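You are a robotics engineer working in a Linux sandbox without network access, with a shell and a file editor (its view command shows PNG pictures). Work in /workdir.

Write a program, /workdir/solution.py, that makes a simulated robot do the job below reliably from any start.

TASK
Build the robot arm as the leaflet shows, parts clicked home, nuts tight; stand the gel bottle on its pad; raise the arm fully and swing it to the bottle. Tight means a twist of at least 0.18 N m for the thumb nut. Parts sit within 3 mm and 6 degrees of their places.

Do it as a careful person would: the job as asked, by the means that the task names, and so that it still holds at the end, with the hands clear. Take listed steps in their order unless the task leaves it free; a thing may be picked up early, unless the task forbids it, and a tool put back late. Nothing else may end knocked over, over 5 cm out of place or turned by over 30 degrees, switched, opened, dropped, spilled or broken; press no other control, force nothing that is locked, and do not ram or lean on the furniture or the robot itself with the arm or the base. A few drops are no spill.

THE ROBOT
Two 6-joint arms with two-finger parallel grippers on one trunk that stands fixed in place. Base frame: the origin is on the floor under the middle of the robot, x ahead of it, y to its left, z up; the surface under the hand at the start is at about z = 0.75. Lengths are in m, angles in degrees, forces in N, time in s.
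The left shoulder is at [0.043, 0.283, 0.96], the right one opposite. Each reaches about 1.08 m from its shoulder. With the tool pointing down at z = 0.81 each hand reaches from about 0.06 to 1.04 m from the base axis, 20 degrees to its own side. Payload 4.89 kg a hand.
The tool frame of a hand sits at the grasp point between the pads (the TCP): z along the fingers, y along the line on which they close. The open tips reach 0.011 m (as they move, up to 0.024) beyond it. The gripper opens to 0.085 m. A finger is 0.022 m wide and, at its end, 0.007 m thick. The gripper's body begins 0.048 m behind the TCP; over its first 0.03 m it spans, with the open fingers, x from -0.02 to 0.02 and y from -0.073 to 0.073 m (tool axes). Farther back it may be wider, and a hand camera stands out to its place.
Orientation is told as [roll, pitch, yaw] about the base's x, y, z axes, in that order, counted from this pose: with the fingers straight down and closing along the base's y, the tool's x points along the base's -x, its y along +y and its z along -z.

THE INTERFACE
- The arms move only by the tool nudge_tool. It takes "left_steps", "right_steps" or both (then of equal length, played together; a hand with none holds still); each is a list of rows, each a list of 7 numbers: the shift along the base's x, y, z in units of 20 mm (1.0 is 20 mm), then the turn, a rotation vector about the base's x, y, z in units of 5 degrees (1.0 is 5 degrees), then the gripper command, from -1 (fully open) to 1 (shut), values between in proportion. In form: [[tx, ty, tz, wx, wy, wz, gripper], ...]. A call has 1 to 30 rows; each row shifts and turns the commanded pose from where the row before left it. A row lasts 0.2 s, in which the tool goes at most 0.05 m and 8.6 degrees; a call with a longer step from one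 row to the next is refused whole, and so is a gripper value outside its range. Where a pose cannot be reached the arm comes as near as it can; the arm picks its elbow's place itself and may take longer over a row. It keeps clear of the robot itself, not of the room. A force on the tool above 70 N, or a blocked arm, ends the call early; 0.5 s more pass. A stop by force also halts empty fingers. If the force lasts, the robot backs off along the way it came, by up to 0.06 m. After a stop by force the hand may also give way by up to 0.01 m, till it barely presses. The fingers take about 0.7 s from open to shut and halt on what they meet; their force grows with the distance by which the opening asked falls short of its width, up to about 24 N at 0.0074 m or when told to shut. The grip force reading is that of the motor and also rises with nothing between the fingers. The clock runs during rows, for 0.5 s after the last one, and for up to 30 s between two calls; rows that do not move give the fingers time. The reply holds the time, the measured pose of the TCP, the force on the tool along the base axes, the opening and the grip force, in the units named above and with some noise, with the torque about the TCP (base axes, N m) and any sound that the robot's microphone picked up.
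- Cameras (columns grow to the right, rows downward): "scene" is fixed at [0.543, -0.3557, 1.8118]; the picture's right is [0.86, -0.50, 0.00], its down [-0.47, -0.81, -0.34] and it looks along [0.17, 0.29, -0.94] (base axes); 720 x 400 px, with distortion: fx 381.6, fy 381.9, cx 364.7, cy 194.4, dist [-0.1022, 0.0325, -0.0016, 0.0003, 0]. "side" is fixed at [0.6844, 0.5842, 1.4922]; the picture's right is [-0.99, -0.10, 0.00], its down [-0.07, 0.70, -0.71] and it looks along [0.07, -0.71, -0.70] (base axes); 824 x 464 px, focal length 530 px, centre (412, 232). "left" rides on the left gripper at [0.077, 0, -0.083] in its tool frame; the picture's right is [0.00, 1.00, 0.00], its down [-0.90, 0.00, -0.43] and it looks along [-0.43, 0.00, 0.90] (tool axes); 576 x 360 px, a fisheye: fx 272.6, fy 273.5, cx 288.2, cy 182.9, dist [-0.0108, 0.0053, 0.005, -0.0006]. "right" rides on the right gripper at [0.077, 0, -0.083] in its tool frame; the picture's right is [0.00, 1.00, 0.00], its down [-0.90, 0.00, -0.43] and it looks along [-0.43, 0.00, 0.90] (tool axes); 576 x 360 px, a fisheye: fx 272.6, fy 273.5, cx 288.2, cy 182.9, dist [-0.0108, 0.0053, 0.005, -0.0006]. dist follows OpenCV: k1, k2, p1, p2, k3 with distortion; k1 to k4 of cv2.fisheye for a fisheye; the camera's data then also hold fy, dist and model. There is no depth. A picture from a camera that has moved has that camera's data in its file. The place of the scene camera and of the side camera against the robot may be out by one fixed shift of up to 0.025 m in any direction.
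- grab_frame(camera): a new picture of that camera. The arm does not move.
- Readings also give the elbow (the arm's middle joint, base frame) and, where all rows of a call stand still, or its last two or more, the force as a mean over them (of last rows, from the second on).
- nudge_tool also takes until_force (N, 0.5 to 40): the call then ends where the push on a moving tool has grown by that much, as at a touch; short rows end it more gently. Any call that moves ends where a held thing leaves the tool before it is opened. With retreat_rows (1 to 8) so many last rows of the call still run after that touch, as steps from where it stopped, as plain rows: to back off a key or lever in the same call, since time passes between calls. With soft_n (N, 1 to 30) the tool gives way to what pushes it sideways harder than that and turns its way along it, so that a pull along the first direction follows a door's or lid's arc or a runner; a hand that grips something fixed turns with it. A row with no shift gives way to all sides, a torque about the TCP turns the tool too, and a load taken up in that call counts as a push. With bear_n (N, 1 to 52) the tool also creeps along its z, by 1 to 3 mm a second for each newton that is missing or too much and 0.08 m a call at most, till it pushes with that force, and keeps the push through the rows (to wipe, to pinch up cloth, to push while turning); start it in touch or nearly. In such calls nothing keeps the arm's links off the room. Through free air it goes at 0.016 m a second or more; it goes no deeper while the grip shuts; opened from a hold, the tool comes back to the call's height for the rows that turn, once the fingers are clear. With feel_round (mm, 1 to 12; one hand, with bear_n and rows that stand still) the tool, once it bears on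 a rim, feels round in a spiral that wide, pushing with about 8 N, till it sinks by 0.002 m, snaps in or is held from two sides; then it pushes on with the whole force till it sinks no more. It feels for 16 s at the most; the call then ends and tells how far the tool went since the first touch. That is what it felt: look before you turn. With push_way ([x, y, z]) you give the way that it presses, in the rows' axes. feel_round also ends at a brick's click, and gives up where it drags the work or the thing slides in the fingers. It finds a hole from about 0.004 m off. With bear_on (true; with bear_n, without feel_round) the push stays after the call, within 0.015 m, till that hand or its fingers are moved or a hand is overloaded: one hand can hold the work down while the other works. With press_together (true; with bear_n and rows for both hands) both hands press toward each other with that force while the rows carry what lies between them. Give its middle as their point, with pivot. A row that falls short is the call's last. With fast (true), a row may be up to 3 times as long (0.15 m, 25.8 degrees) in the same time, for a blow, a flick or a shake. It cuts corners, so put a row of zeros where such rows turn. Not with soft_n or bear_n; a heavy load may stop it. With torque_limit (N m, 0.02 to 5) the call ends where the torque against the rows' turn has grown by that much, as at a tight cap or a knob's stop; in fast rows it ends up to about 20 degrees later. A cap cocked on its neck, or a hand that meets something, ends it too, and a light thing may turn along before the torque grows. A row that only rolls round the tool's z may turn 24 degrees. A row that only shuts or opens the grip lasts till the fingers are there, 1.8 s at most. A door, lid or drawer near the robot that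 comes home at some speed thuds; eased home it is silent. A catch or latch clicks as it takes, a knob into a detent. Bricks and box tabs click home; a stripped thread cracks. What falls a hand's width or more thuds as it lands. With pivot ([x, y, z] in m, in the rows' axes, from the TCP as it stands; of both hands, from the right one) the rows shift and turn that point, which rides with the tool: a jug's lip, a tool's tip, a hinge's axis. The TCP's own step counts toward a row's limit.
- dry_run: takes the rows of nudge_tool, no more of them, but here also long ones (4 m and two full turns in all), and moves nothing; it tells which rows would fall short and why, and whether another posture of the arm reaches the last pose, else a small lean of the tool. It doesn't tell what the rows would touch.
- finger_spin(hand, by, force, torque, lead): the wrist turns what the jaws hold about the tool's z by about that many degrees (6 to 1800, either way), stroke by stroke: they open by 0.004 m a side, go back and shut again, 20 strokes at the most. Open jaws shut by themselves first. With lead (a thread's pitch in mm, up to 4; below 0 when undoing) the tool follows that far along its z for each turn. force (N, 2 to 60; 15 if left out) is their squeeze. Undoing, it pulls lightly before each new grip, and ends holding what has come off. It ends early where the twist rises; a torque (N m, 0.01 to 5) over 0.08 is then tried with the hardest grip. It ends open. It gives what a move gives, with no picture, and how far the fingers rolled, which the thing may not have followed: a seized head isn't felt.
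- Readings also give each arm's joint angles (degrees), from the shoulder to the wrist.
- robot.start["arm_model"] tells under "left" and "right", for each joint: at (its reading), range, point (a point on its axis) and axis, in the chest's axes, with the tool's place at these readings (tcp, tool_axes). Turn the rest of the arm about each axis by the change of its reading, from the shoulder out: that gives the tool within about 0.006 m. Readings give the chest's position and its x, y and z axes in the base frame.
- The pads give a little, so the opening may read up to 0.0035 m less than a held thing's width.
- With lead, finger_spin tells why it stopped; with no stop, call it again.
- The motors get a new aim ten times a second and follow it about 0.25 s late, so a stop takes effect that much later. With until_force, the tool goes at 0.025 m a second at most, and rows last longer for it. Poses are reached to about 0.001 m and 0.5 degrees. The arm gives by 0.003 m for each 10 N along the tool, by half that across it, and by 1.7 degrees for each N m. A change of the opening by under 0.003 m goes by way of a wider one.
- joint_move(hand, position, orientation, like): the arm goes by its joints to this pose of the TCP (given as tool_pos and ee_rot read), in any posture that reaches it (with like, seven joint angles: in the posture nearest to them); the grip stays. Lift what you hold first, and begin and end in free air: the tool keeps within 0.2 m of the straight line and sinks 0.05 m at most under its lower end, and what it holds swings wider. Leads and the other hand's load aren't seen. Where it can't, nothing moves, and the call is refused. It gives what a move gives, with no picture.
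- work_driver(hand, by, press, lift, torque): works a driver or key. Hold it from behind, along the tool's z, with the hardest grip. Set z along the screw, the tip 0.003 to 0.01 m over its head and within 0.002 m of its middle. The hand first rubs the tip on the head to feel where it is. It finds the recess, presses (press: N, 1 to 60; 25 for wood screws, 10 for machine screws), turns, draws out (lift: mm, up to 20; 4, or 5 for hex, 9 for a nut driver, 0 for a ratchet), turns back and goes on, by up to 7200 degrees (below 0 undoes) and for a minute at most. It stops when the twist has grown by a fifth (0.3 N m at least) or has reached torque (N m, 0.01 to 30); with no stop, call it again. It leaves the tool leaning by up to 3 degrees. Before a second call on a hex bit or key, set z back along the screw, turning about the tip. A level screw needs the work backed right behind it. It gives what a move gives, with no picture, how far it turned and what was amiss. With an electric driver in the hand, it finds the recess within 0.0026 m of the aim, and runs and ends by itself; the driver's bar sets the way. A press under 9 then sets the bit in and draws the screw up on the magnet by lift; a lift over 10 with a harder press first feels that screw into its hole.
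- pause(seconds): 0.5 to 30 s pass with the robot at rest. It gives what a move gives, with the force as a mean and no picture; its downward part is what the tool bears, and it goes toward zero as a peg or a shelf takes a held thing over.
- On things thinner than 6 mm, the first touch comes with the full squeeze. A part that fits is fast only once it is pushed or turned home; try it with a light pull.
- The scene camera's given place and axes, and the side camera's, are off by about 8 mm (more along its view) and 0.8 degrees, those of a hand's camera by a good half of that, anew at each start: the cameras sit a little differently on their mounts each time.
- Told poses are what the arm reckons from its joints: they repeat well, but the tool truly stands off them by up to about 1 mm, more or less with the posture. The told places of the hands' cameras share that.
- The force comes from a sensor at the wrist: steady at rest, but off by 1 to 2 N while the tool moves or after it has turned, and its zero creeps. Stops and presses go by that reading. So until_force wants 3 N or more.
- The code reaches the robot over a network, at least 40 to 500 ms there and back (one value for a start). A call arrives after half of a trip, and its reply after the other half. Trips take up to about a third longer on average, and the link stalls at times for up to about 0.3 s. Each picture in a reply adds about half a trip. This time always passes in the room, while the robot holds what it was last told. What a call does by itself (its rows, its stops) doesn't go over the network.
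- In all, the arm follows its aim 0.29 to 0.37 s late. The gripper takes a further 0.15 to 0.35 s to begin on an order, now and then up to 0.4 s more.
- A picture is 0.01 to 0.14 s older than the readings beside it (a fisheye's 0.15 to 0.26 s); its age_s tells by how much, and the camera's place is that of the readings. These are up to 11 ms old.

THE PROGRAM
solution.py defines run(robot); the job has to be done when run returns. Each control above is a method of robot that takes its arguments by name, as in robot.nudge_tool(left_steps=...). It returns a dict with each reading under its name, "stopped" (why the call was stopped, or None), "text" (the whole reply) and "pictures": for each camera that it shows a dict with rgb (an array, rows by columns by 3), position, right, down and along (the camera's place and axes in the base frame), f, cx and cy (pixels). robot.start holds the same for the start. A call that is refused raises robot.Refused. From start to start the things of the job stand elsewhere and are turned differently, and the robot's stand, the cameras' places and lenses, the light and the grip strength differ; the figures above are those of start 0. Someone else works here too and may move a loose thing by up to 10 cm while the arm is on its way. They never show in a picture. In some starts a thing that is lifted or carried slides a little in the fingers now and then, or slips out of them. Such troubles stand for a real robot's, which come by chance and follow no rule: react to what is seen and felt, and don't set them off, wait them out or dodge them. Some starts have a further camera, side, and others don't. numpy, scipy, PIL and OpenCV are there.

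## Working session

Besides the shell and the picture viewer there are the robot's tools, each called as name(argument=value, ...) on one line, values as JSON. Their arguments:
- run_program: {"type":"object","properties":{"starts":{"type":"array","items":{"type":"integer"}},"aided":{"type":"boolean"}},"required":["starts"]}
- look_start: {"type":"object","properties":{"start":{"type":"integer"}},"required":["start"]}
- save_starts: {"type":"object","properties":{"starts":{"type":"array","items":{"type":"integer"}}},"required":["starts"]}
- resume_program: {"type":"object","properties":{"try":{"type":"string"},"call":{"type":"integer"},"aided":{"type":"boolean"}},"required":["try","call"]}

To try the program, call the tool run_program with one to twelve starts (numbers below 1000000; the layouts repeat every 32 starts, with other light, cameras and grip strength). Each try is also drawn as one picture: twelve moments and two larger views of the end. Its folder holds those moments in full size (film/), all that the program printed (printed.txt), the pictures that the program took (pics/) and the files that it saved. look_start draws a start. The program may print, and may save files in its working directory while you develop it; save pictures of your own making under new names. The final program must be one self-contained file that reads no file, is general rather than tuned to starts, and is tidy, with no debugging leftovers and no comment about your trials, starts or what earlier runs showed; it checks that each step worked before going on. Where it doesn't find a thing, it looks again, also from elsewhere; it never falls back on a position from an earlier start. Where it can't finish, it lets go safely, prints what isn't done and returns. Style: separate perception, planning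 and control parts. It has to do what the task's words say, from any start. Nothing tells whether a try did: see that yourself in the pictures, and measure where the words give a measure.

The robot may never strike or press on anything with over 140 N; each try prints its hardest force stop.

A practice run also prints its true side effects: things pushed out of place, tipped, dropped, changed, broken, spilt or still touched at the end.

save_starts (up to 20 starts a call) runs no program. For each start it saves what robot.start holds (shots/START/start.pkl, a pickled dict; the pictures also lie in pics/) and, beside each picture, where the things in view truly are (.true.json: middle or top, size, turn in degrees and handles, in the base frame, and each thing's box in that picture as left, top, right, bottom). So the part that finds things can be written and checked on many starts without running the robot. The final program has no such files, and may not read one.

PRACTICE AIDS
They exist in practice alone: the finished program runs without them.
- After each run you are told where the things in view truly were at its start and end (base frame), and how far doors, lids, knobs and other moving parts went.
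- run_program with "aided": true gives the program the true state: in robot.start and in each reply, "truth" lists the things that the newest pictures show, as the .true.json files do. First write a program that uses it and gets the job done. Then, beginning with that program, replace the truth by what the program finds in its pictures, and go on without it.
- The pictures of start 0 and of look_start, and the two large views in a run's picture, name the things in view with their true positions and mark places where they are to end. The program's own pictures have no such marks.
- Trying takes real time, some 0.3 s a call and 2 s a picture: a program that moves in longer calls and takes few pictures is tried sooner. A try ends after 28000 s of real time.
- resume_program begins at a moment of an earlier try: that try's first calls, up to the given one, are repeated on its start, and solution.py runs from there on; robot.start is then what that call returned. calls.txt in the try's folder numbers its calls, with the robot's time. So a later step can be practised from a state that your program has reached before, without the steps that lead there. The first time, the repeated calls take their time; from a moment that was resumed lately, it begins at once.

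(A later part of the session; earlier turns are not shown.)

```bash
cd /workdir && wc -l src/*.py dev/*.py && cat src/10_geometry.py src/20_models.py
```

```text
   244 src/10_geometry.py
   159 src/20_models.py
   139 src/25_kinds.py
    84 src/30_camera.py
   166 src/35_colour.py
   115 src/40_edges.py
    61 src/45_base.py
   188 src/47_world.py
    25 src/50_clutter.py
    89 src/52_tracking.py
    48 src/55_terrain.py
    91 src/60_arm.py
   213 src/62_grasps.py
    85 src/65_routes.py
    92 src/70_control.py
    45 dev/ba.py
    27 dev/ba2.py
    53 dev/cam.py
    25 dev/collect.py
    24 dev/data.py
    47 dev/hand.py
    11 dev/kin.py
    60 dev/lib.py
    55 dev/mech.py
    16 dev/mont.py
    27 dev/ov.py
  2189 total
import functools
import itertools
import time
from dataclasses import dataclass, field

import cv2
import numpy as np
from scipy import ndimage
from scipy.spatial.transform import Rotation

# --------------------------------------------------------------------------------------
# Geometry. Lengths are in mm, angles in degrees, poses are 4 x 4 matrices.
# --------------------------------------------------------------------------------------

X, Y, Z = np.eye(3)


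def unit(v):
    v = np.asarray(v, float)
    return v / (np.linalg.norm(v, axis=-1, keepdims=True) + 1e-12)


def dot(u, v):
    return np.sum(u * v, -1)


def pose(rot=np.eye(3), at=(0, 0, 0)):
    T = np.eye(4)
    T[:3, :3], T[:3, 3] = rot, at
    return T


def shift(x, y=None, z=None):
    return pose(at=x if y is None else (x, y, z))


def turn(axis, degrees=1.0, about=(0, 0, 0)):
    rot = cv2.Rodrigues(np.radians(np.asarray(axis, float) * degrees))[0]
    return pose(rot, about - rot @ np.asarray(about, float))


def twists(steps):
    """The poses for many steps of three shifts and a rotation vector."""
    moves = np.tile(np.eye(4), (len(steps), 1, 1))
    moves[:, :3, :3] = Rotation.from_rotvec(steps[:, 3:], degrees=True).as_matrix()
    moves[:, :3, 3] = steps[:, :3]
    return moves


def swivel(u, v):
    """The shortest turn that takes the direction u to v."""
    axis = np.cross(unit(u), unit(v))
    if np.linalg.norm(axis) < 1e-6:
        axis = np.cross(u, np.roll(u, 1) * [1, 2, 3])
    return turn(unit(axis), angle(u, v))


def inv(T):
    return pose(T[:3, :3].T, -T[:3, :3].T @ T[:3, 3])


def apply(T, points):
    return np.asarray(points, float) @ T[:3, :3].T + T[:3, 3]


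def rotvec(T):
    return Rotation.from_matrix(T[:3, :3]).as_rotvec(degrees=True)


def angle(u, v):
    return float(np.degrees(np.arccos(np.clip(unit(u) @ unit(v), -1, 1))))


def heading(T):
    return float(np.degrees(np.arctan2(T[1, 0], T[0, 0])))


def twist(step):
    """The pose for three shifts and a rotation vector."""
    return pose(cv2.Rodrigues(np.radians(step[3:]))[0], step[:3])


def untwist(T):
    return np.r_[T[:3, 3], rotvec(T)]


def blend(A, B, share):
    """The pose that lies this share of the way from A to B."""
    rot = turn(rotvec(B @ inv(A)), share)[:3, :3] @ A[:3, :3]
    return pose(rot, A[:3, 3] + share * (B[:3, 3] - A[:3, 3]))


class Solid:
    """A convex prism: a counter-clockwise outline drawn out along z from low to high."""

    def __init__(self, outline, low, high, paint, frame=np.eye(4), smooth=False, sharp=1.0):
        self.outline, self.low, self.high = np.asarray(outline, float), low, high
        self.paint, self.frame, self.smooth, self.sharp = paint, frame, smooth, sharp
        self.runs = np.roll(self.outline, -1, 0) - self.outline
        self.sides = unit(np.cross(np.c_[self.runs, np.zeros(len(self.runs))], Z))
        normals = np.vstack([self.sides, Z, -Z]) @ frame[:3, :3].T
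        offsets = np.r_[np.sum(self.sides[:, :2] * self.outline, 1), high, -low]
        self.planes = np.c_[normals, offsets + normals @ frame[:3, 3]]
        self.corners = apply(frame, [[*p, z] for p in self.outline for z in (low, high)])

    def moved(self, T):
        return Solid(self.outline, self.low, self.high, self.paint, T @ self.frame,
                     self.smooth, self.sharp)

    def edges(self, spacing):
        """Rows of point, direction, the two faces' normals and whether the faces blend."""
        rows = []
        for i, (p, run, side) in enumerate(zip(self.outline, self.runs, self.sides)):
            along = unit([*run, 0])
            for s in _spread(np.linalg.norm(run), spacing, 0 if self.smooth else 1):
                rows.append([*(p + along[:2] * s), self.high, *along, *side, *Z, 0])
                if self.high - self.low > 0.5:
                    rows.append([*(p + along[:2] * s), self.low, *along, *side, *-Z, 0])
            if self.high - self.low > 2.5:
                for s in _spread(self.high - self.low, spacing, 1):
                    rows.append([*p, self.low + s, *Z, *side, *self.sides[i - 1], self.smooth])
        rows = np.array(rows)
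        rows[:, :12] = (rows[:, :12].reshape(-1, 3) @ self.frame[:3, :3].T).reshape(-1, 12)
        rows[:, :3] += self.frame[:3, 3]
        return rows

    def patches(self, spacing):
        """Rows of point, normal and area that tile the surface."""
        rows = []
        lengths = np.linalg.norm(self.runs, axis=1)
        ends = np.cumsum(lengths)
        heights = _spread(self.high - self.low, spacing)
        if self.smooth:
            walk = _spread(ends[-1], min(spacing, ends[-1] / 6))
            walk = [(s, ends[-1] / len(walk)) for s in walk]
        else:
            walk = [(end - s, length / len(_spread(length, spacing)))
                    for end, length in zip(ends, lengths) for s in _spread(length, spacing)]
        for s, width in walk:
            i = np.searchsorted(ends, s)
            p = self.outline[i] + self.runs[i] * (1 - (ends[i] - s) / lengths[i])
            area = width * (self.high - self.low) / len(heights)
            rows += [[*p, self.low + h, *self.sides[i], area] for h in heights]
        low, high = self.outline.min(0), self.outline.max(0)
        grid = low + np.array(list(itertools.product(*[_spread(d, spacing) for d in high - low])))
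        grid = grid[np.all(grid @ self.sides[:, :2].T
                           <= np.sum(self.sides[:, :2] * self.outline, 1) + 1e-6, 1)]
        area = cv2.contourArea(self.outline.astype(np.float32)) / max(len(grid), 1)
        rows += [[*p, z, *n, area] for p in grid for z, n in ((self.high, Z), (self.low, -Z))]
        rows = np.array(rows)
        rows[:, :3] = apply(self.frame, rows[:, :3])
        rows[:, 3:6] = rows[:, 3:6] @ self.frame[:3, :3].T
        return rows


def _spread(length, spacing, margin=0.0):
    margin = min(margin, length / 4)
    count = max(1, round((length - 2 * margin) / spacing))
    return margin + (np.arange(count) + 0.5) * (length - 2 * margin) / count


def box(xs, ys, zs, paint, **more):
    (x0, x1), (y0, y1), (z0, z1) = [(-s / 2, s / 2) if np.isscalar(s) else sorted(s)
                                    for s in (xs, ys, zs)]
    return Solid([(x0, y0), (x1, y0), (x1, y1), (x0, y1)], z0, z1, paint, **more)


def rod(centre, diameter, zs, paint, **more):
    count = 12 if diameter < 8 else 24 if diameter < 40 else 64
    a = (np.arange(count) + 0.5) * 2 * np.pi / count
    outline = np.asarray(centre) + diameter / 2 * np.c_[np.cos(a), np.sin(a)]
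    return Solid(outline, min(zs), max(zs), paint, smooth=True, **more)


def _sphere(count):
    z, around = 1 - (2 * np.arange(count) + 1) / count, np.arange(count) * 2.39996
    return np.c_[np.sqrt(1 - z * z)[:, None] * np.c_[np.cos(around), np.sin(around)], z]


SIGHTS = _sphere(200)


class Shape:
    """A rigid thing made of solids."""

    def __init__(self, solids, edge_spacing=2.0, patch_spacing=4.0):
        self.solids = solids
        self.edge_spacing, self.patch_spacing = edge_spacing, patch_spacing
        self.planes = np.vstack([s.planes for s in solids]).astype(np.float32)
        self.firsts = np.cumsum([0] + [len(s.planes) for s in solids[:-1]])
        self.corners = np.vstack([s.corners for s in solids])
        self.low, self.high = self.corners.min(0), self.corners.max(0)
        self.middle = (self.low + self.high) / 2
        self.radius = np.linalg.norm(self.corners - self.middle, axis=1).max()

    def edges(self):
        """As Solid.edges, with the solid's sharpness in a further column."""
        rows = np.vstack([np.pad(s.edges(self.edge_spacing), ((0, 0), (0, 1)),
                                 constant_values=s.sharp) for s in self.solids if s.sharp])
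        return rows[self.distance(rows[:, :3]) > -0.3]

    def patches(self):
        """As Solid.patches, the bare ones alone, with the solid's number in a further column."""
        rows = np.vstack([np.pad(s.patches(self.patch_spacing), ((0, 0), (0, 1)),
                                 constant_values=i) for i, s in enumerate(self.solids)])
        return rows[(self.distance(rows[:, :3] + 0.03 * rows[:, 3:6]) > 0) & (rows[:, 6] > 2)]

    def contour(self, eye):
        """The edge points that show from there, and how clearly each may be expected."""
        rows = self.edges
        to_eye = unit(eye - rows[:, :3])
        first, second = (np.sum(rows[:, i:i + 3] * to_eye, 1) > 0 for i in (6, 9))
        rim, crease = first != second, first & second & (rows[:, 12] == 0)
        keep = (rim | crease) & (np.abs(np.sum(rows[:, 3:6] * to_eye, 1)) < 0.94)
        keep[keep] = ~self.hides(rows[keep, :3], eye)
        return rows[keep, :6], np.where(rim[keep], 1.0, 0.35) * rows[keep, 13]

    def contours(self):
        """For each of the SIGHTS, 80 rows of point, direction and the length that it stands for."""
        table = []
        for sight in SIGHTS:
            rows, trust = self.contour(self.middle + 300 * sight)
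            sums = np.cumsum(trust)
            rows = rows[np.searchsorted(sums, (np.arange(80) + 0.5) / 80 * sums[-1])]
            table.append(np.c_[rows, np.full(80, sums[-1] * self.edge_spacing / 80)])
        return np.array(table, np.float32)

    def distance(self, points):
        """How far points lie outside (near corners a little less); negative inside."""
        heights = self.planes[:, :3] @ np.asarray(points, np.float32).T - self.planes[:, 3:]
        return np.maximum.reduceat(heights, self.firsts).min(0)

    def hides(self, points, eye, grown=-0.15):
        """Which points have this shape, grown by so much, between them and the eye."""
        start = (self.planes[:, :3] @ eye - self.planes[:, 3] - grown).astype(np.float32)[:, None]
        rate = self.planes[:, :3] @ (points - eye).T.astype(np.float32)
        rate[np.abs(rate) < 1e-6] = 1e-6
        at = -start / rate
        enters = np.maximum.reduceat(np.where(rate < 0, at, 0), self.firsts)
        leaves = np.minimum.reduceat(np.where(rate > 0, at, 1), self.firsts)
        return np.any(np.maximum(enters, 0) < np.minimum(leaves, 1), 0)


# --------------------------------------------------------------------------------------
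# What is known beforehand: the kit's shapes, the leaflet's places and the gripper.
# A part's frame lies under its middle and is parallel to the base's once it is fitted.
# --------------------------------------------------------------------------------------

TABLE = 750.0
BOARD_TOP = 10.0
PLATE_TOP = 12.0
TURNTABLE_TOP = 22.0
ARM_TOP = 68.0
FOREARM_TOP = ARM_TOP + 12
BLOCK_TOP = FOREARM_TOP + 13
PIVOT = np.array([-100.0, 37.0, 60.0])
PAD = np.array([128.3, -64.5, PLATE_TOP])
STUDS, STUD_TOP = (-44.0, 8.0), 91.5
THREAD_PITCH = 0.7
RAISED, SWUNG = 25.0, 24.0

# A paint is a list of shades: weight, then mean and spread of the logarithmic colour
# (brightness, red over green, green over blue).
PAINTS = dict(
    cream=[(1, (5.0, 0.045, 0.075), (0.3, 0.04, 0.045))],
    plate=[(1, (4.19, -0.06, -0.1), (0.2, 0.035, 0.035))],
    mat=[(1, (4.55, -0.05, -0.085), (0.2, 0.035, 0.035))],
    wood=[(1, (4.6, 0.28, 0.42), (0.3, 0.06, 0.14))],
    teal=[(1, (4.1, -0.48, -0.1), (0.38, 0.17, 0.05))],
    letters=[(1, (5.0, -0.02, 0.03), (0.28, 0.08, 0.06))],
    orange=[(1, (4.27, 0.6, 0.38), (0.3, 0.1, 0.14))],
    red=[(1, (4.25, 0.85, -0.02), (0.3, 0.28, 0.12))],
    blue=[(1, (4.5, -0.38, -0.39), (0.27, 0.14, 0.07))],
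    brass=[(1, (4.25, 0.26, 0.9), (0.45, 0.1, 0.25))],
    black=[(1, (3.7, 0.01, -0.04), (0.35, 0.06, 0.06))],
    steel=[(1, (4.35, 0.03, 0.0), (0.4, 0.07, 0.07))],
    navy=[(1, (4.1, 0.09, -0.38), (0.33, 0.08, 0.14))],
    gel=[(1, (4.64, 0.0, 0.13), (0.22, 0.08, 0.1))])
GROUND_PAINTS = {"plate", "mat", "wood"}

ALONG_X = turn(Y, 90)
ALONG_Y = turn(X, 90)


def _plate_solids():
    solids = [box(338.5, 188.5, (0, PLATE_TOP), "plate", sharp=0.15),
              rod(PAD[:2], 56.7, (PLATE_TOP, PLATE_TOP + 0.1), "orange"),
              rod(PAD[:2], 48.5, (PLATE_TOP, PLATE_TOP + 0.2), "cream"),
              Solid([(34, -8.4), (37.1, -24.6), (50.3, -14.1)], 12, 12.1, "cream"),
              box((71.2, 84.8), (18.5, 55.5), (PLATE_TOP, 67.5), "teal"),
              box((71.2, 84.8), (18.5, 21.2), (67.5, 72), "teal", sharp=0.5),
              box((71.2, 84.8), (52.8, 55.5), (67.5, 72), "teal", sharp=0.5)]
    for cell in (-117, -43):
        for x in (cell - 22, cell + 22):
            xs = (x - 2.8, x + 2.8)
            solids += [box(xs, (-74.6, -55.4), (PLATE_TOP, 15.5), None, sharp=0.5),
                       box(xs, (-77.2, -74.6), (PLATE_TOP, 25), None, sharp=0.5),
                       box(xs, (-55.4, -52.8), (PLATE_TOP, 25), None, sharp=0.5)]
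        for x, paint in ((cell - 34.5, None), (cell + 34.7, "red")):
            solids.append(box((x - 1.1, x + 1.1), (-70.8, -59.2), (PLATE_TOP, 27), paint))
    return solids


def _turntable_solids():
    cheek = [(-26, 21), (26, 21), (18, 64), (14, 72), (8, 76), (-8, 76), (-14, 72), (-18, 64)]
    across = shift(*PIVOT[:2], 0) @ ALONG_Y
    solids = [rod(PIVOT[:2], 111.5, (PLATE_TOP, 21.2), "teal")]
    for s in (-1, 1):
        solids += [Solid(cheek, *sorted((s * 16.8, s * 22.4)), "teal", across, sharp=0.4),
                   rod((0, PIVOT[2]), 15.7, (s * 22.4, s * 24.6), None, frame=across),
                   rod((PIVOT[0] + 9 * s, 77.5), 5.2, (21.2, 29), "cream")]
    return solids


def _upper_arm_solids():
    y = PIVOT[1]
    solids = [box((-155.3, 21.5), (y - 15.8, y + 15.8), (53, ARM_TOP - 0.4), "cream")]
    solids += [rod((x, y), 5, (ARM_TOP - 0.4, 75.5), "cream", sharp=0.3) for x in (-148.5, -134.5)]
    solids += [rod((x, y), 5.5, (ARM_TOP - 0.4, STUD_TOP), None) for x in STUDS]
    solids += [box((-73.9, 16.5), (57.8, 62.2), (s * 15.7, s * 15.9), "orange",
                   frame=shift(0, y, 0) @ ALONG_Y) for s in (-1, 1)]
    return solids


def _board_solids():
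    solids = [box(560, 300, (0, BOARD_TOP), "mat")]
    solids += [box((x - 5, x + 5), (-125, -85), (BOARD_TOP, 17), "wood") for x in (112, 232)]
    solids += [box((x - 4, x + 4), (y - 2, y + 2), (BOARD_TOP, 15), "wood")
               for x in (-247, -203, -157, -113) for y in (-114.5, -95.5)]
    return solids


PLATE, TURNTABLE, UPPER_ARM = _plate_solids(), _turntable_solids(), _upper_arm_solids()
BASE = Shape(PLATE + TURNTABLE + UPPER_ARM, 3.0, 12.0)
BOARD = Shape(_board_solids(), 8.0, 25.0)


def swing_pose(swung):
    return turn(Z, -swung, PIVOT)


def arm_pose(raised, swung):
    return swing_pose(swung) @ turn(Y, -raised, PIVOT)


def tip_reach(gap):
    """How far the fingertips stand out beyond the TCP at this opening."""
    return np.sqrt(57.5 ** 2 - (gap / 2 - 5.5) ** 2) - 33


@functools.lru_cache(None)
def gripper_shape(gap):
    """The hand in its tool frame. The first two solids are the pads."""
    half, tip = gap / 2 + 0.35, tip_reach(gap) - 0.2
    sideways = pose(np.array([Y, Z, X]).T)

    def bar(start, end, width, depth):
        run = unit(np.subtract(end, start)) * width / 2
        side = np.array([-run[1], run[0]])
        ends = [start - side - run / 2, end - side + run / 2, end + run,
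                end + side + run / 2, start + side - run / 2]
        return Solid(ends, -depth / 2, depth / 2, None, sideways, sharp=0)

    crank = np.radians(39 - 46 * gap / 85)
    knee = np.array([30.6 + 31.7 * np.cos(crank), -83.5 + 31.7 * np.sin(crank)])
    joint, knuckle = np.array([half + 7, tip - 44]), np.array([half + 25.5, tip - 50])
    pad = [(-11, 37.5), (-11, 3), (-8, 0), (8, 0), (11, 3), (11, 37.5)]
    finger = [Solid(pad, half, half + 6.6, None, shift(0, 0, tip) @ turn(X, -90)),
              box(14, (half + 6.6, half + 13), (tip - 38, tip - 6.5), None, sharp=0),
              bar(np.array([13.2, -77.5]), joint, 13, 35), bar(joint, knuckle, 13, 22),
              bar(knee, knuckle, 13, 28), bar(np.array([30.6, -83.5]), knee, 14, 14)]
    solids = [s.moved(turn(Z, a)) for s in finger for a in (0, 180)]
    palm = [(-40, -85), (40, -85), (40, -75), (21, -44), (-21, -44), (-40, -75)]
    solids += [Solid(palm, -16, 16, None, sideways, sharp=0),
               rod((0, 0), 78, (-150, -80), None, sharp=0)]
    return Shape(solids)


HAND_CAMERA = pose(np.array([Y, [-0.902, 0, -0.4317], [-0.4317, 0, 0.902]]).T, (77, 0, -83))


@functools.lru_cache(None)
def hand_points(gap):
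    """Points on the hand: close-set ones on the fingers' ends, and wide-set ones on the rest."""
    solids = gripper_shape(gap).solids
    ends = [s.edges(5.0)[:, :3] for s in solids[:4]] + [s.corners for s in solids[:4]]
    housings = [box(30, 30, (-28, 1), None, frame=HAND_CAMERA),
                box((-60, -35), 50, (-125, -80), None), rod((0, 0), 82, (-200, -150), None)]
    rest = [s.corners for s in solids[4:-1] + housings[:2]]
    rest += [Shape(solids[4:] + housings, patch_spacing=18).patches[:, :3]]
    return _thinned(np.vstack(ends), 3.0), _thinned(np.vstack(rest), 9.0)


def _thinned(points, spacing):
    """The points, without those that lie close to one that stands out farther."""
    kept = np.empty((0, 3))
    for point in points[np.argsort(-np.linalg.norm(points - points.mean(0), axis=1))]:
        if np.all(np.linalg.norm(kept - point, axis=1) > spacing):
            kept = np.vstack([kept, point])
    return kept
```

```bash
cd /workdir && cat src/00*.py 2>/dev/null; cat src/25_kinds.py src/30_camera.py
```

```text
def _sockets(xs, z=0.0, diameter=5.5):
    return [rod((x, 0), diameter, (z - 0.05, z + 0.05), None, sharp=2) for x in xs]


def _cell_solids():
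    axis = shift(0, 0, 9) @ ALONG_X
    return [rod((0, 0), 18, (-31.8, 20.2), "blue", frame=axis),
            rod((0, 0), 18, (20.2, 31.8), "red", frame=axis)]


def _cover_solids():
    """The cover, with the straight strokes of the word on its top."""
    top = (26.7, 26.8)
    stems = [(-65.1, -65.1, -13.2, 13), (-49, -49, 0.5, 8.5), (-41.5, -41.5, -5.5, 5.5),
             (-21, -21, -5.5, 5.5), (-7.3, -13.8, -13.2, 13), (-6, 0, -8, 8), (7.6, 1.6, -8, 8),
             (8.6, 15.2, -13.2, 13), (23.3, 23.3, -13.2, 13), (48.1, 48.1, -13.2, 13),
             (64.6, 64.6, 1.5, 8.5), (66, 59.5, -13.2, -3.3)]
    bars = [(-62.2, -52, 10.8), (-62.2, -52, -2), (-36, -26.5, 11.1), (-36, -26.5, -11.2),
            (26.2, 41, 10.8), (26.2, 40, 0), (26.2, 41.6, -11), (51, 62, 10.8), (51, 62, -1)]
    solids = [box(154.5, 32, (0, top[0]), "teal"), box(150, 27, (-0.1, 0), "teal", sharp=0.7)]
    solids += [Solid([(a - 2.8, low), (a + 2.8, low), (b + 2.8, high), (b - 2.8, high)], *top,
                     "letters", sharp=0.8) for a, b, low, high in stems]
    return solids + [box((a, b), (y - 2.2, y + 2.2), top, "letters", sharp=0.8) for a, b, y in bars]


def _motor_solids(size, paint, can, height, sockets):
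    return [box(*size[:2], (0, size[2]), paint),
            rod((0, 0), can, (size[2], height - 4), "steel"),
            rod((0, 0), can - 1.2, (height - 4, height - 2), "black"),
            rod((0, 0), can / 3, (height - 2, height), "steel", sharp=0.3),
            *_sockets((-sockets, sockets))]


def _block_solids():
    solids = [box(27.8, 57.6, (0, 12.8), "orange"), rod((0, 0), 13.6, (12.8, 16.3), "steel")]
    return solids + _sockets((-7, 7)) + [rod((x, y), 5, (12.8, 20.8), "orange", sharp=0.3)
                                         for x in (-7, 7) for y in (-22.5, 22.5)]


def _jaw_solids():
    return [box((-34.8, -7), 13, (0, 12.9), "cream"), box((-7, 17), 9.4, (0.5, 12.6), "cream"),
            box((17, 34.8), 11, (1, 12), "black"), *_sockets((-28, -14))]


def _forearm_solids():
    solids = [box(164.6, 27.8, (0, 11.5), "teal")]
    solids += _sockets((-66.5, -14.5)) + _sockets((-66.5, -14.5), 11.5)
    return solids + [rod((x, 0), 5, (11.5, 19.8), "teal", sharp=0.7)
                     for x in (18.5, 32.5, 60.5, 74.5)]


def _nut_solids():
    return [rod((0, 0), 24.5, (4.8, 13.8), "black"), rod((0, 0), 13, (0, 4.8), "black", sharp=0.3),
            *(rod((0, 0), 5.4, (z - 0.05, z + 0.05), None, sharp=0.5) for z in (0, 13.8))]


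def _bottle_solids():
    a = (np.arange(32) + 0.5) * np.pi / 16
    ring = np.c_[np.cos(a), np.sin(a)]
    oval = np.sign(ring) * np.abs(ring) ** 0.8 * (18.7, 12.4)
    return [rod((0, 0), 23, (76, 102), "navy"), Solid(oval, 0, 70, "gel", smooth=True)]


@dataclass(eq=False)
class Kind:
    """A kind of loose part. Its first solid has the paint by which it is sought.

    downs: the directions in its frame that can face the ground, the proper one first.
    holds: where fingers may take it, as a box's middle and size and the axes to close along.
    alike: how many turns about its z leave it the same.
    seats: its places in the base's frame.
    """
    name: str
    solids: list
    downs: list
    holds: list
    alike: int
    seats: list
    clicks: bool = True
    rolls: bool = False
    host: object = None

    def __post_init__(self):
        size = np.ptp(np.vstack([s.corners for s in self.solids]), axis=0).max()
        self.shape = Shape(self.solids, 1.5, 6.0 if size < 120 else 8.5)
        self.symmetries = [turn(Z, a) for a in np.arange(self.alike) * 360 / self.alike]
        self.seats = [shift(seat) for seat in self.seats]

    def levelled(self, T):
        """The pose, turned about the middle till the nearest face to lie on is level."""
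        down = max(self.downs, key=lambda d: -T[2, :3] @ d)
        middle = apply(T, self.shape.middle)
        return shift(middle) @ swivel(T[:3, :3] @ down, -Z) @ shift(-middle) @ T

    def unrolled(self, T):
        """For a part that is round about its x, the like pose whose y is level."""
        roll = np.degrees(np.arctan2(-T[2, 1], T[2, 2])) if self.rolls else 0
        return T @ turn(X, roll, self.shape.middle)

    def rest(self, down):
        """The pose in which it lies that way on z = 0 with its middle over the origin."""
        T = swivel(down, -Z)
        middle = apply(T, self.shape.middle)
        return shift(-middle[0], -middle[1], -apply(T, self.shape.corners)[:, 2].min()) @ T


LINE = PIVOT[1]
CELL = Kind("cell", _cell_solids(), [-Z],
            [((0, 0, 9), (40, 18, 14), "y"), ((0, 0, 9), (63.6, 16, 16), "x")], 1,
            [(-117, -65, 15.5), (-43, -65, 15.5)], rolls=True)
COVER = Kind("battery cover", _cover_solids(), [-Z, Y, -Y, Z, X, -X],
             [((x, 0, 13.3), (44, 32, 26.7), "yz") for x in (0, -52, 52)], 1,
             [(-80, -65, PLATE_TOP)])
WEIGHT = Kind("counterweight", [box(25.6, 29.6, (0, 17.8), "brass"), *_sockets((-7, 7))],
              [-Z, Y, X, Z], [((0, 0, 8.9), (25.6, 29.6, 17.8), "xyz")], 2,
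              [(-141.5, LINE, ARM_TOP)])
SHOULDER = Kind("shoulder motor", _motor_solids((35.7, 25.6, 44.2), "orange", 22, 75, 9),
                [-Z, Y, X], [((0, 0, z), (35.7, 25.6, 24), "xy") for z in (32, 20)], 2,
                [(PIVOT[0], 77.5, TURNTABLE_TOP)])
FOREARM = Kind("forearm", _forearm_solids(), [-Z, Y, -Y, Z, X, -X],
               [((x, 0, 5.7), (40, 27.8, 11.5), axes)
                for x, axes in ((0, "yz"), (-40, "yz"), (40, "y"))], 1,
               [(22.5, LINE, ARM_TOP)], clicks=False)
NUT = Kind("thumb nut", _nut_solids(), [-Z, X, Z], [((0, 0, 7.3), (16, 24.5, 13), "y")], 24,
           [(x, LINE, FOREARM_TOP) for x in STUDS], clicks=False)
BLOCK = Kind("gripper block", _block_solids(), [-Z, Y, X, Z],
             [((0, 0, 6.4), (27.8, 57.6, 12.8), "xy")], 2, [(90, LINE, FOREARM_TOP)],
             host=FOREARM)
WRIST = Kind("wrist motor", _motor_solids((28, 22, 15.5), "cream", 15.7, 38, 7), [-Z, Y, X],
             [((0, 0, 7.7), (28, 22, 15.5), "xy")], 2, [(48, LINE, FOREARM_TOP)], host=FOREARM)
JAW = Kind("jaw", _jaw_solids(), [-Z, Y, -Y, Z],
           [((-21, 0, 6.4), (27.8, 13, 12.9), "yz"), ((0, 0, 6.4), (69.6, 11, 11), "x")], 1,
           [(111, LINE + y, BLOCK_TOP) for y in (-22.5, 22.5)], host=BLOCK)
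BOTTLE = Kind("gel bottle", _bottle_solids(), [-Z, Y],
              [((0, 0, z), (37.4, 24.8, 30), "xy") for z in (56, 40)], 2, [PAD], clicks=False)

LEAFLET = [CELL, CELL, COVER, WEIGHT, SHOULDER, FOREARM, NUT, NUT, BLOCK, WRIST, JAW, JAW, BOTTLE]


# --------------------------------------------------------------------------------------
# Perception: pictures
# --------------------------------------------------------------------------------------

@dataclass
class Camera:
    """How a camera differs from its description: its seat on the mount and its colour cast."""
    mount: np.ndarray = field(default_factory=lambda: np.eye(4))
    cast: np.ndarray = field(default_factory=lambda: np.zeros(3))


class View:
    """One picture of a hand's camera, whose frame has x right, y down and z along."""

    def __init__(self, picture, camera, tool, gap):
        u, _, vt = np.linalg.svd(np.array([picture[k] for k in ("right", "down", "along")]).T)
        self.told = pose(u @ vt, np.asarray(picture["position"]) * 1000)
        self.camera, self.tool, self.gripper = camera, tool, gripper_shape(round(gap, 1))
        self.focal = np.array([picture["f"], picture["fy"]])
        self.centre = np.array([picture["cx"], picture["cy"]])
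        self.dist = [float(k) for k in picture["dist"]]
        self.rgb = np.asarray(picture["rgb"])
        self.tone = cv2.GaussianBlur(np.sqrt(self.rgb.astype(np.float32) + 8) * 16, (0, 0), 0.6)
        self.remount()

    def remount(self):
        self.pose = self.told @ self.camera.mount

    @property
    def eye(self):
        return self.pose[:3, 3]

    def grain(self):
        """The picture's edges, softened, as the cosine and sine of twice their direction."""
        u, v = (cv2.Sobel(self.tone, cv2.CV_32F, i, 1 - i, scale=1 / 8) for i in (1, 0))
        energy = (u * u + v * v).mean(2)
        field = np.dstack([(v * v - u * u).mean(2), -2 * (u * v).mean(2)])
        around = cv2.GaussianBlur(energy, (0, 0), 1.5)
        return cv2.GaussianBlur(field / (around + 12)[..., None], (0, 0), 0.8)

    def project(self, points):
        local = (points - self.eye.astype(points.dtype)) @ self.pose[:3, :3].astype(points.dtype)
        x, y, z = local[..., 0], local[..., 1], local[..., 2]
        r = np.sqrt(x * x + y * y) + 1e-9
        t = np.minimum(np.arctan2(r, z), 1.5)
        s, k = t * t, self.dist
        gain = t * (1 + s * (k[0] + s * (k[1] + s * (k[2] + s * k[3])))) / r
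        (fx, fy), (cx, cy) = self.focal.tolist(), self.centre.tolist()
        return np.stack([x * gain * fx + cx, y * gain * fy + cy], -1)

    def within(self, pixels, margin=3):
        height, width = self.rgb.shape[:2]
        u, v = pixels[..., 0], pixels[..., 1]
        radius = np.hypot(u - self.centre[0], v - self.centre[1])
        return (v > margin) & (v < height - 1 - margin) & (radius < width / 2 - margin)

    def sees(self, points, screens=()):
        """Which points are in the picture and behind neither the gripper nor the screens."""
        seen = self.within(self.project(points))
        for shape, T, grown in [(self.gripper, self.tool, 0.5), *screens]:
            back = inv(T)
            ahead, eye = apply(back, points[seen]), apply(back, self.eye)
            rays = unit(ahead - eye)
            near = np.linalg.norm(np.cross(shape.middle - eye, rays), axis=1) < shape.radius + 2
            if near.any():
                seen[np.flatnonzero(seen)[near]] = ~shape.hides(ahead[near], eye, grown)
        return seen

    def silhouette(self, solids, T, border=1):
        mask = np.zeros(self.rgb.shape[:2], np.uint8)
        for solid in solids:
            pixels = self.project(apply(T, solid.corners))
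            cv2.fillConvexPoly(mask, cv2.convexHull(np.round(pixels).astype(np.int32)), 1)
        return cv2.dilate(mask, np.ones((2 * border + 1,) * 2, np.uint8)) > 0


def sample(image, pixels):
    """The image's values at a two-dimensional array of pixel places."""
    pixels = np.asarray(pixels, np.float32)
    return cv2.remap(image, pixels[..., 0], pixels[..., 1], cv2.INTER_LINEAR,
                     borderMode=cv2.BORDER_CONSTANT)
```

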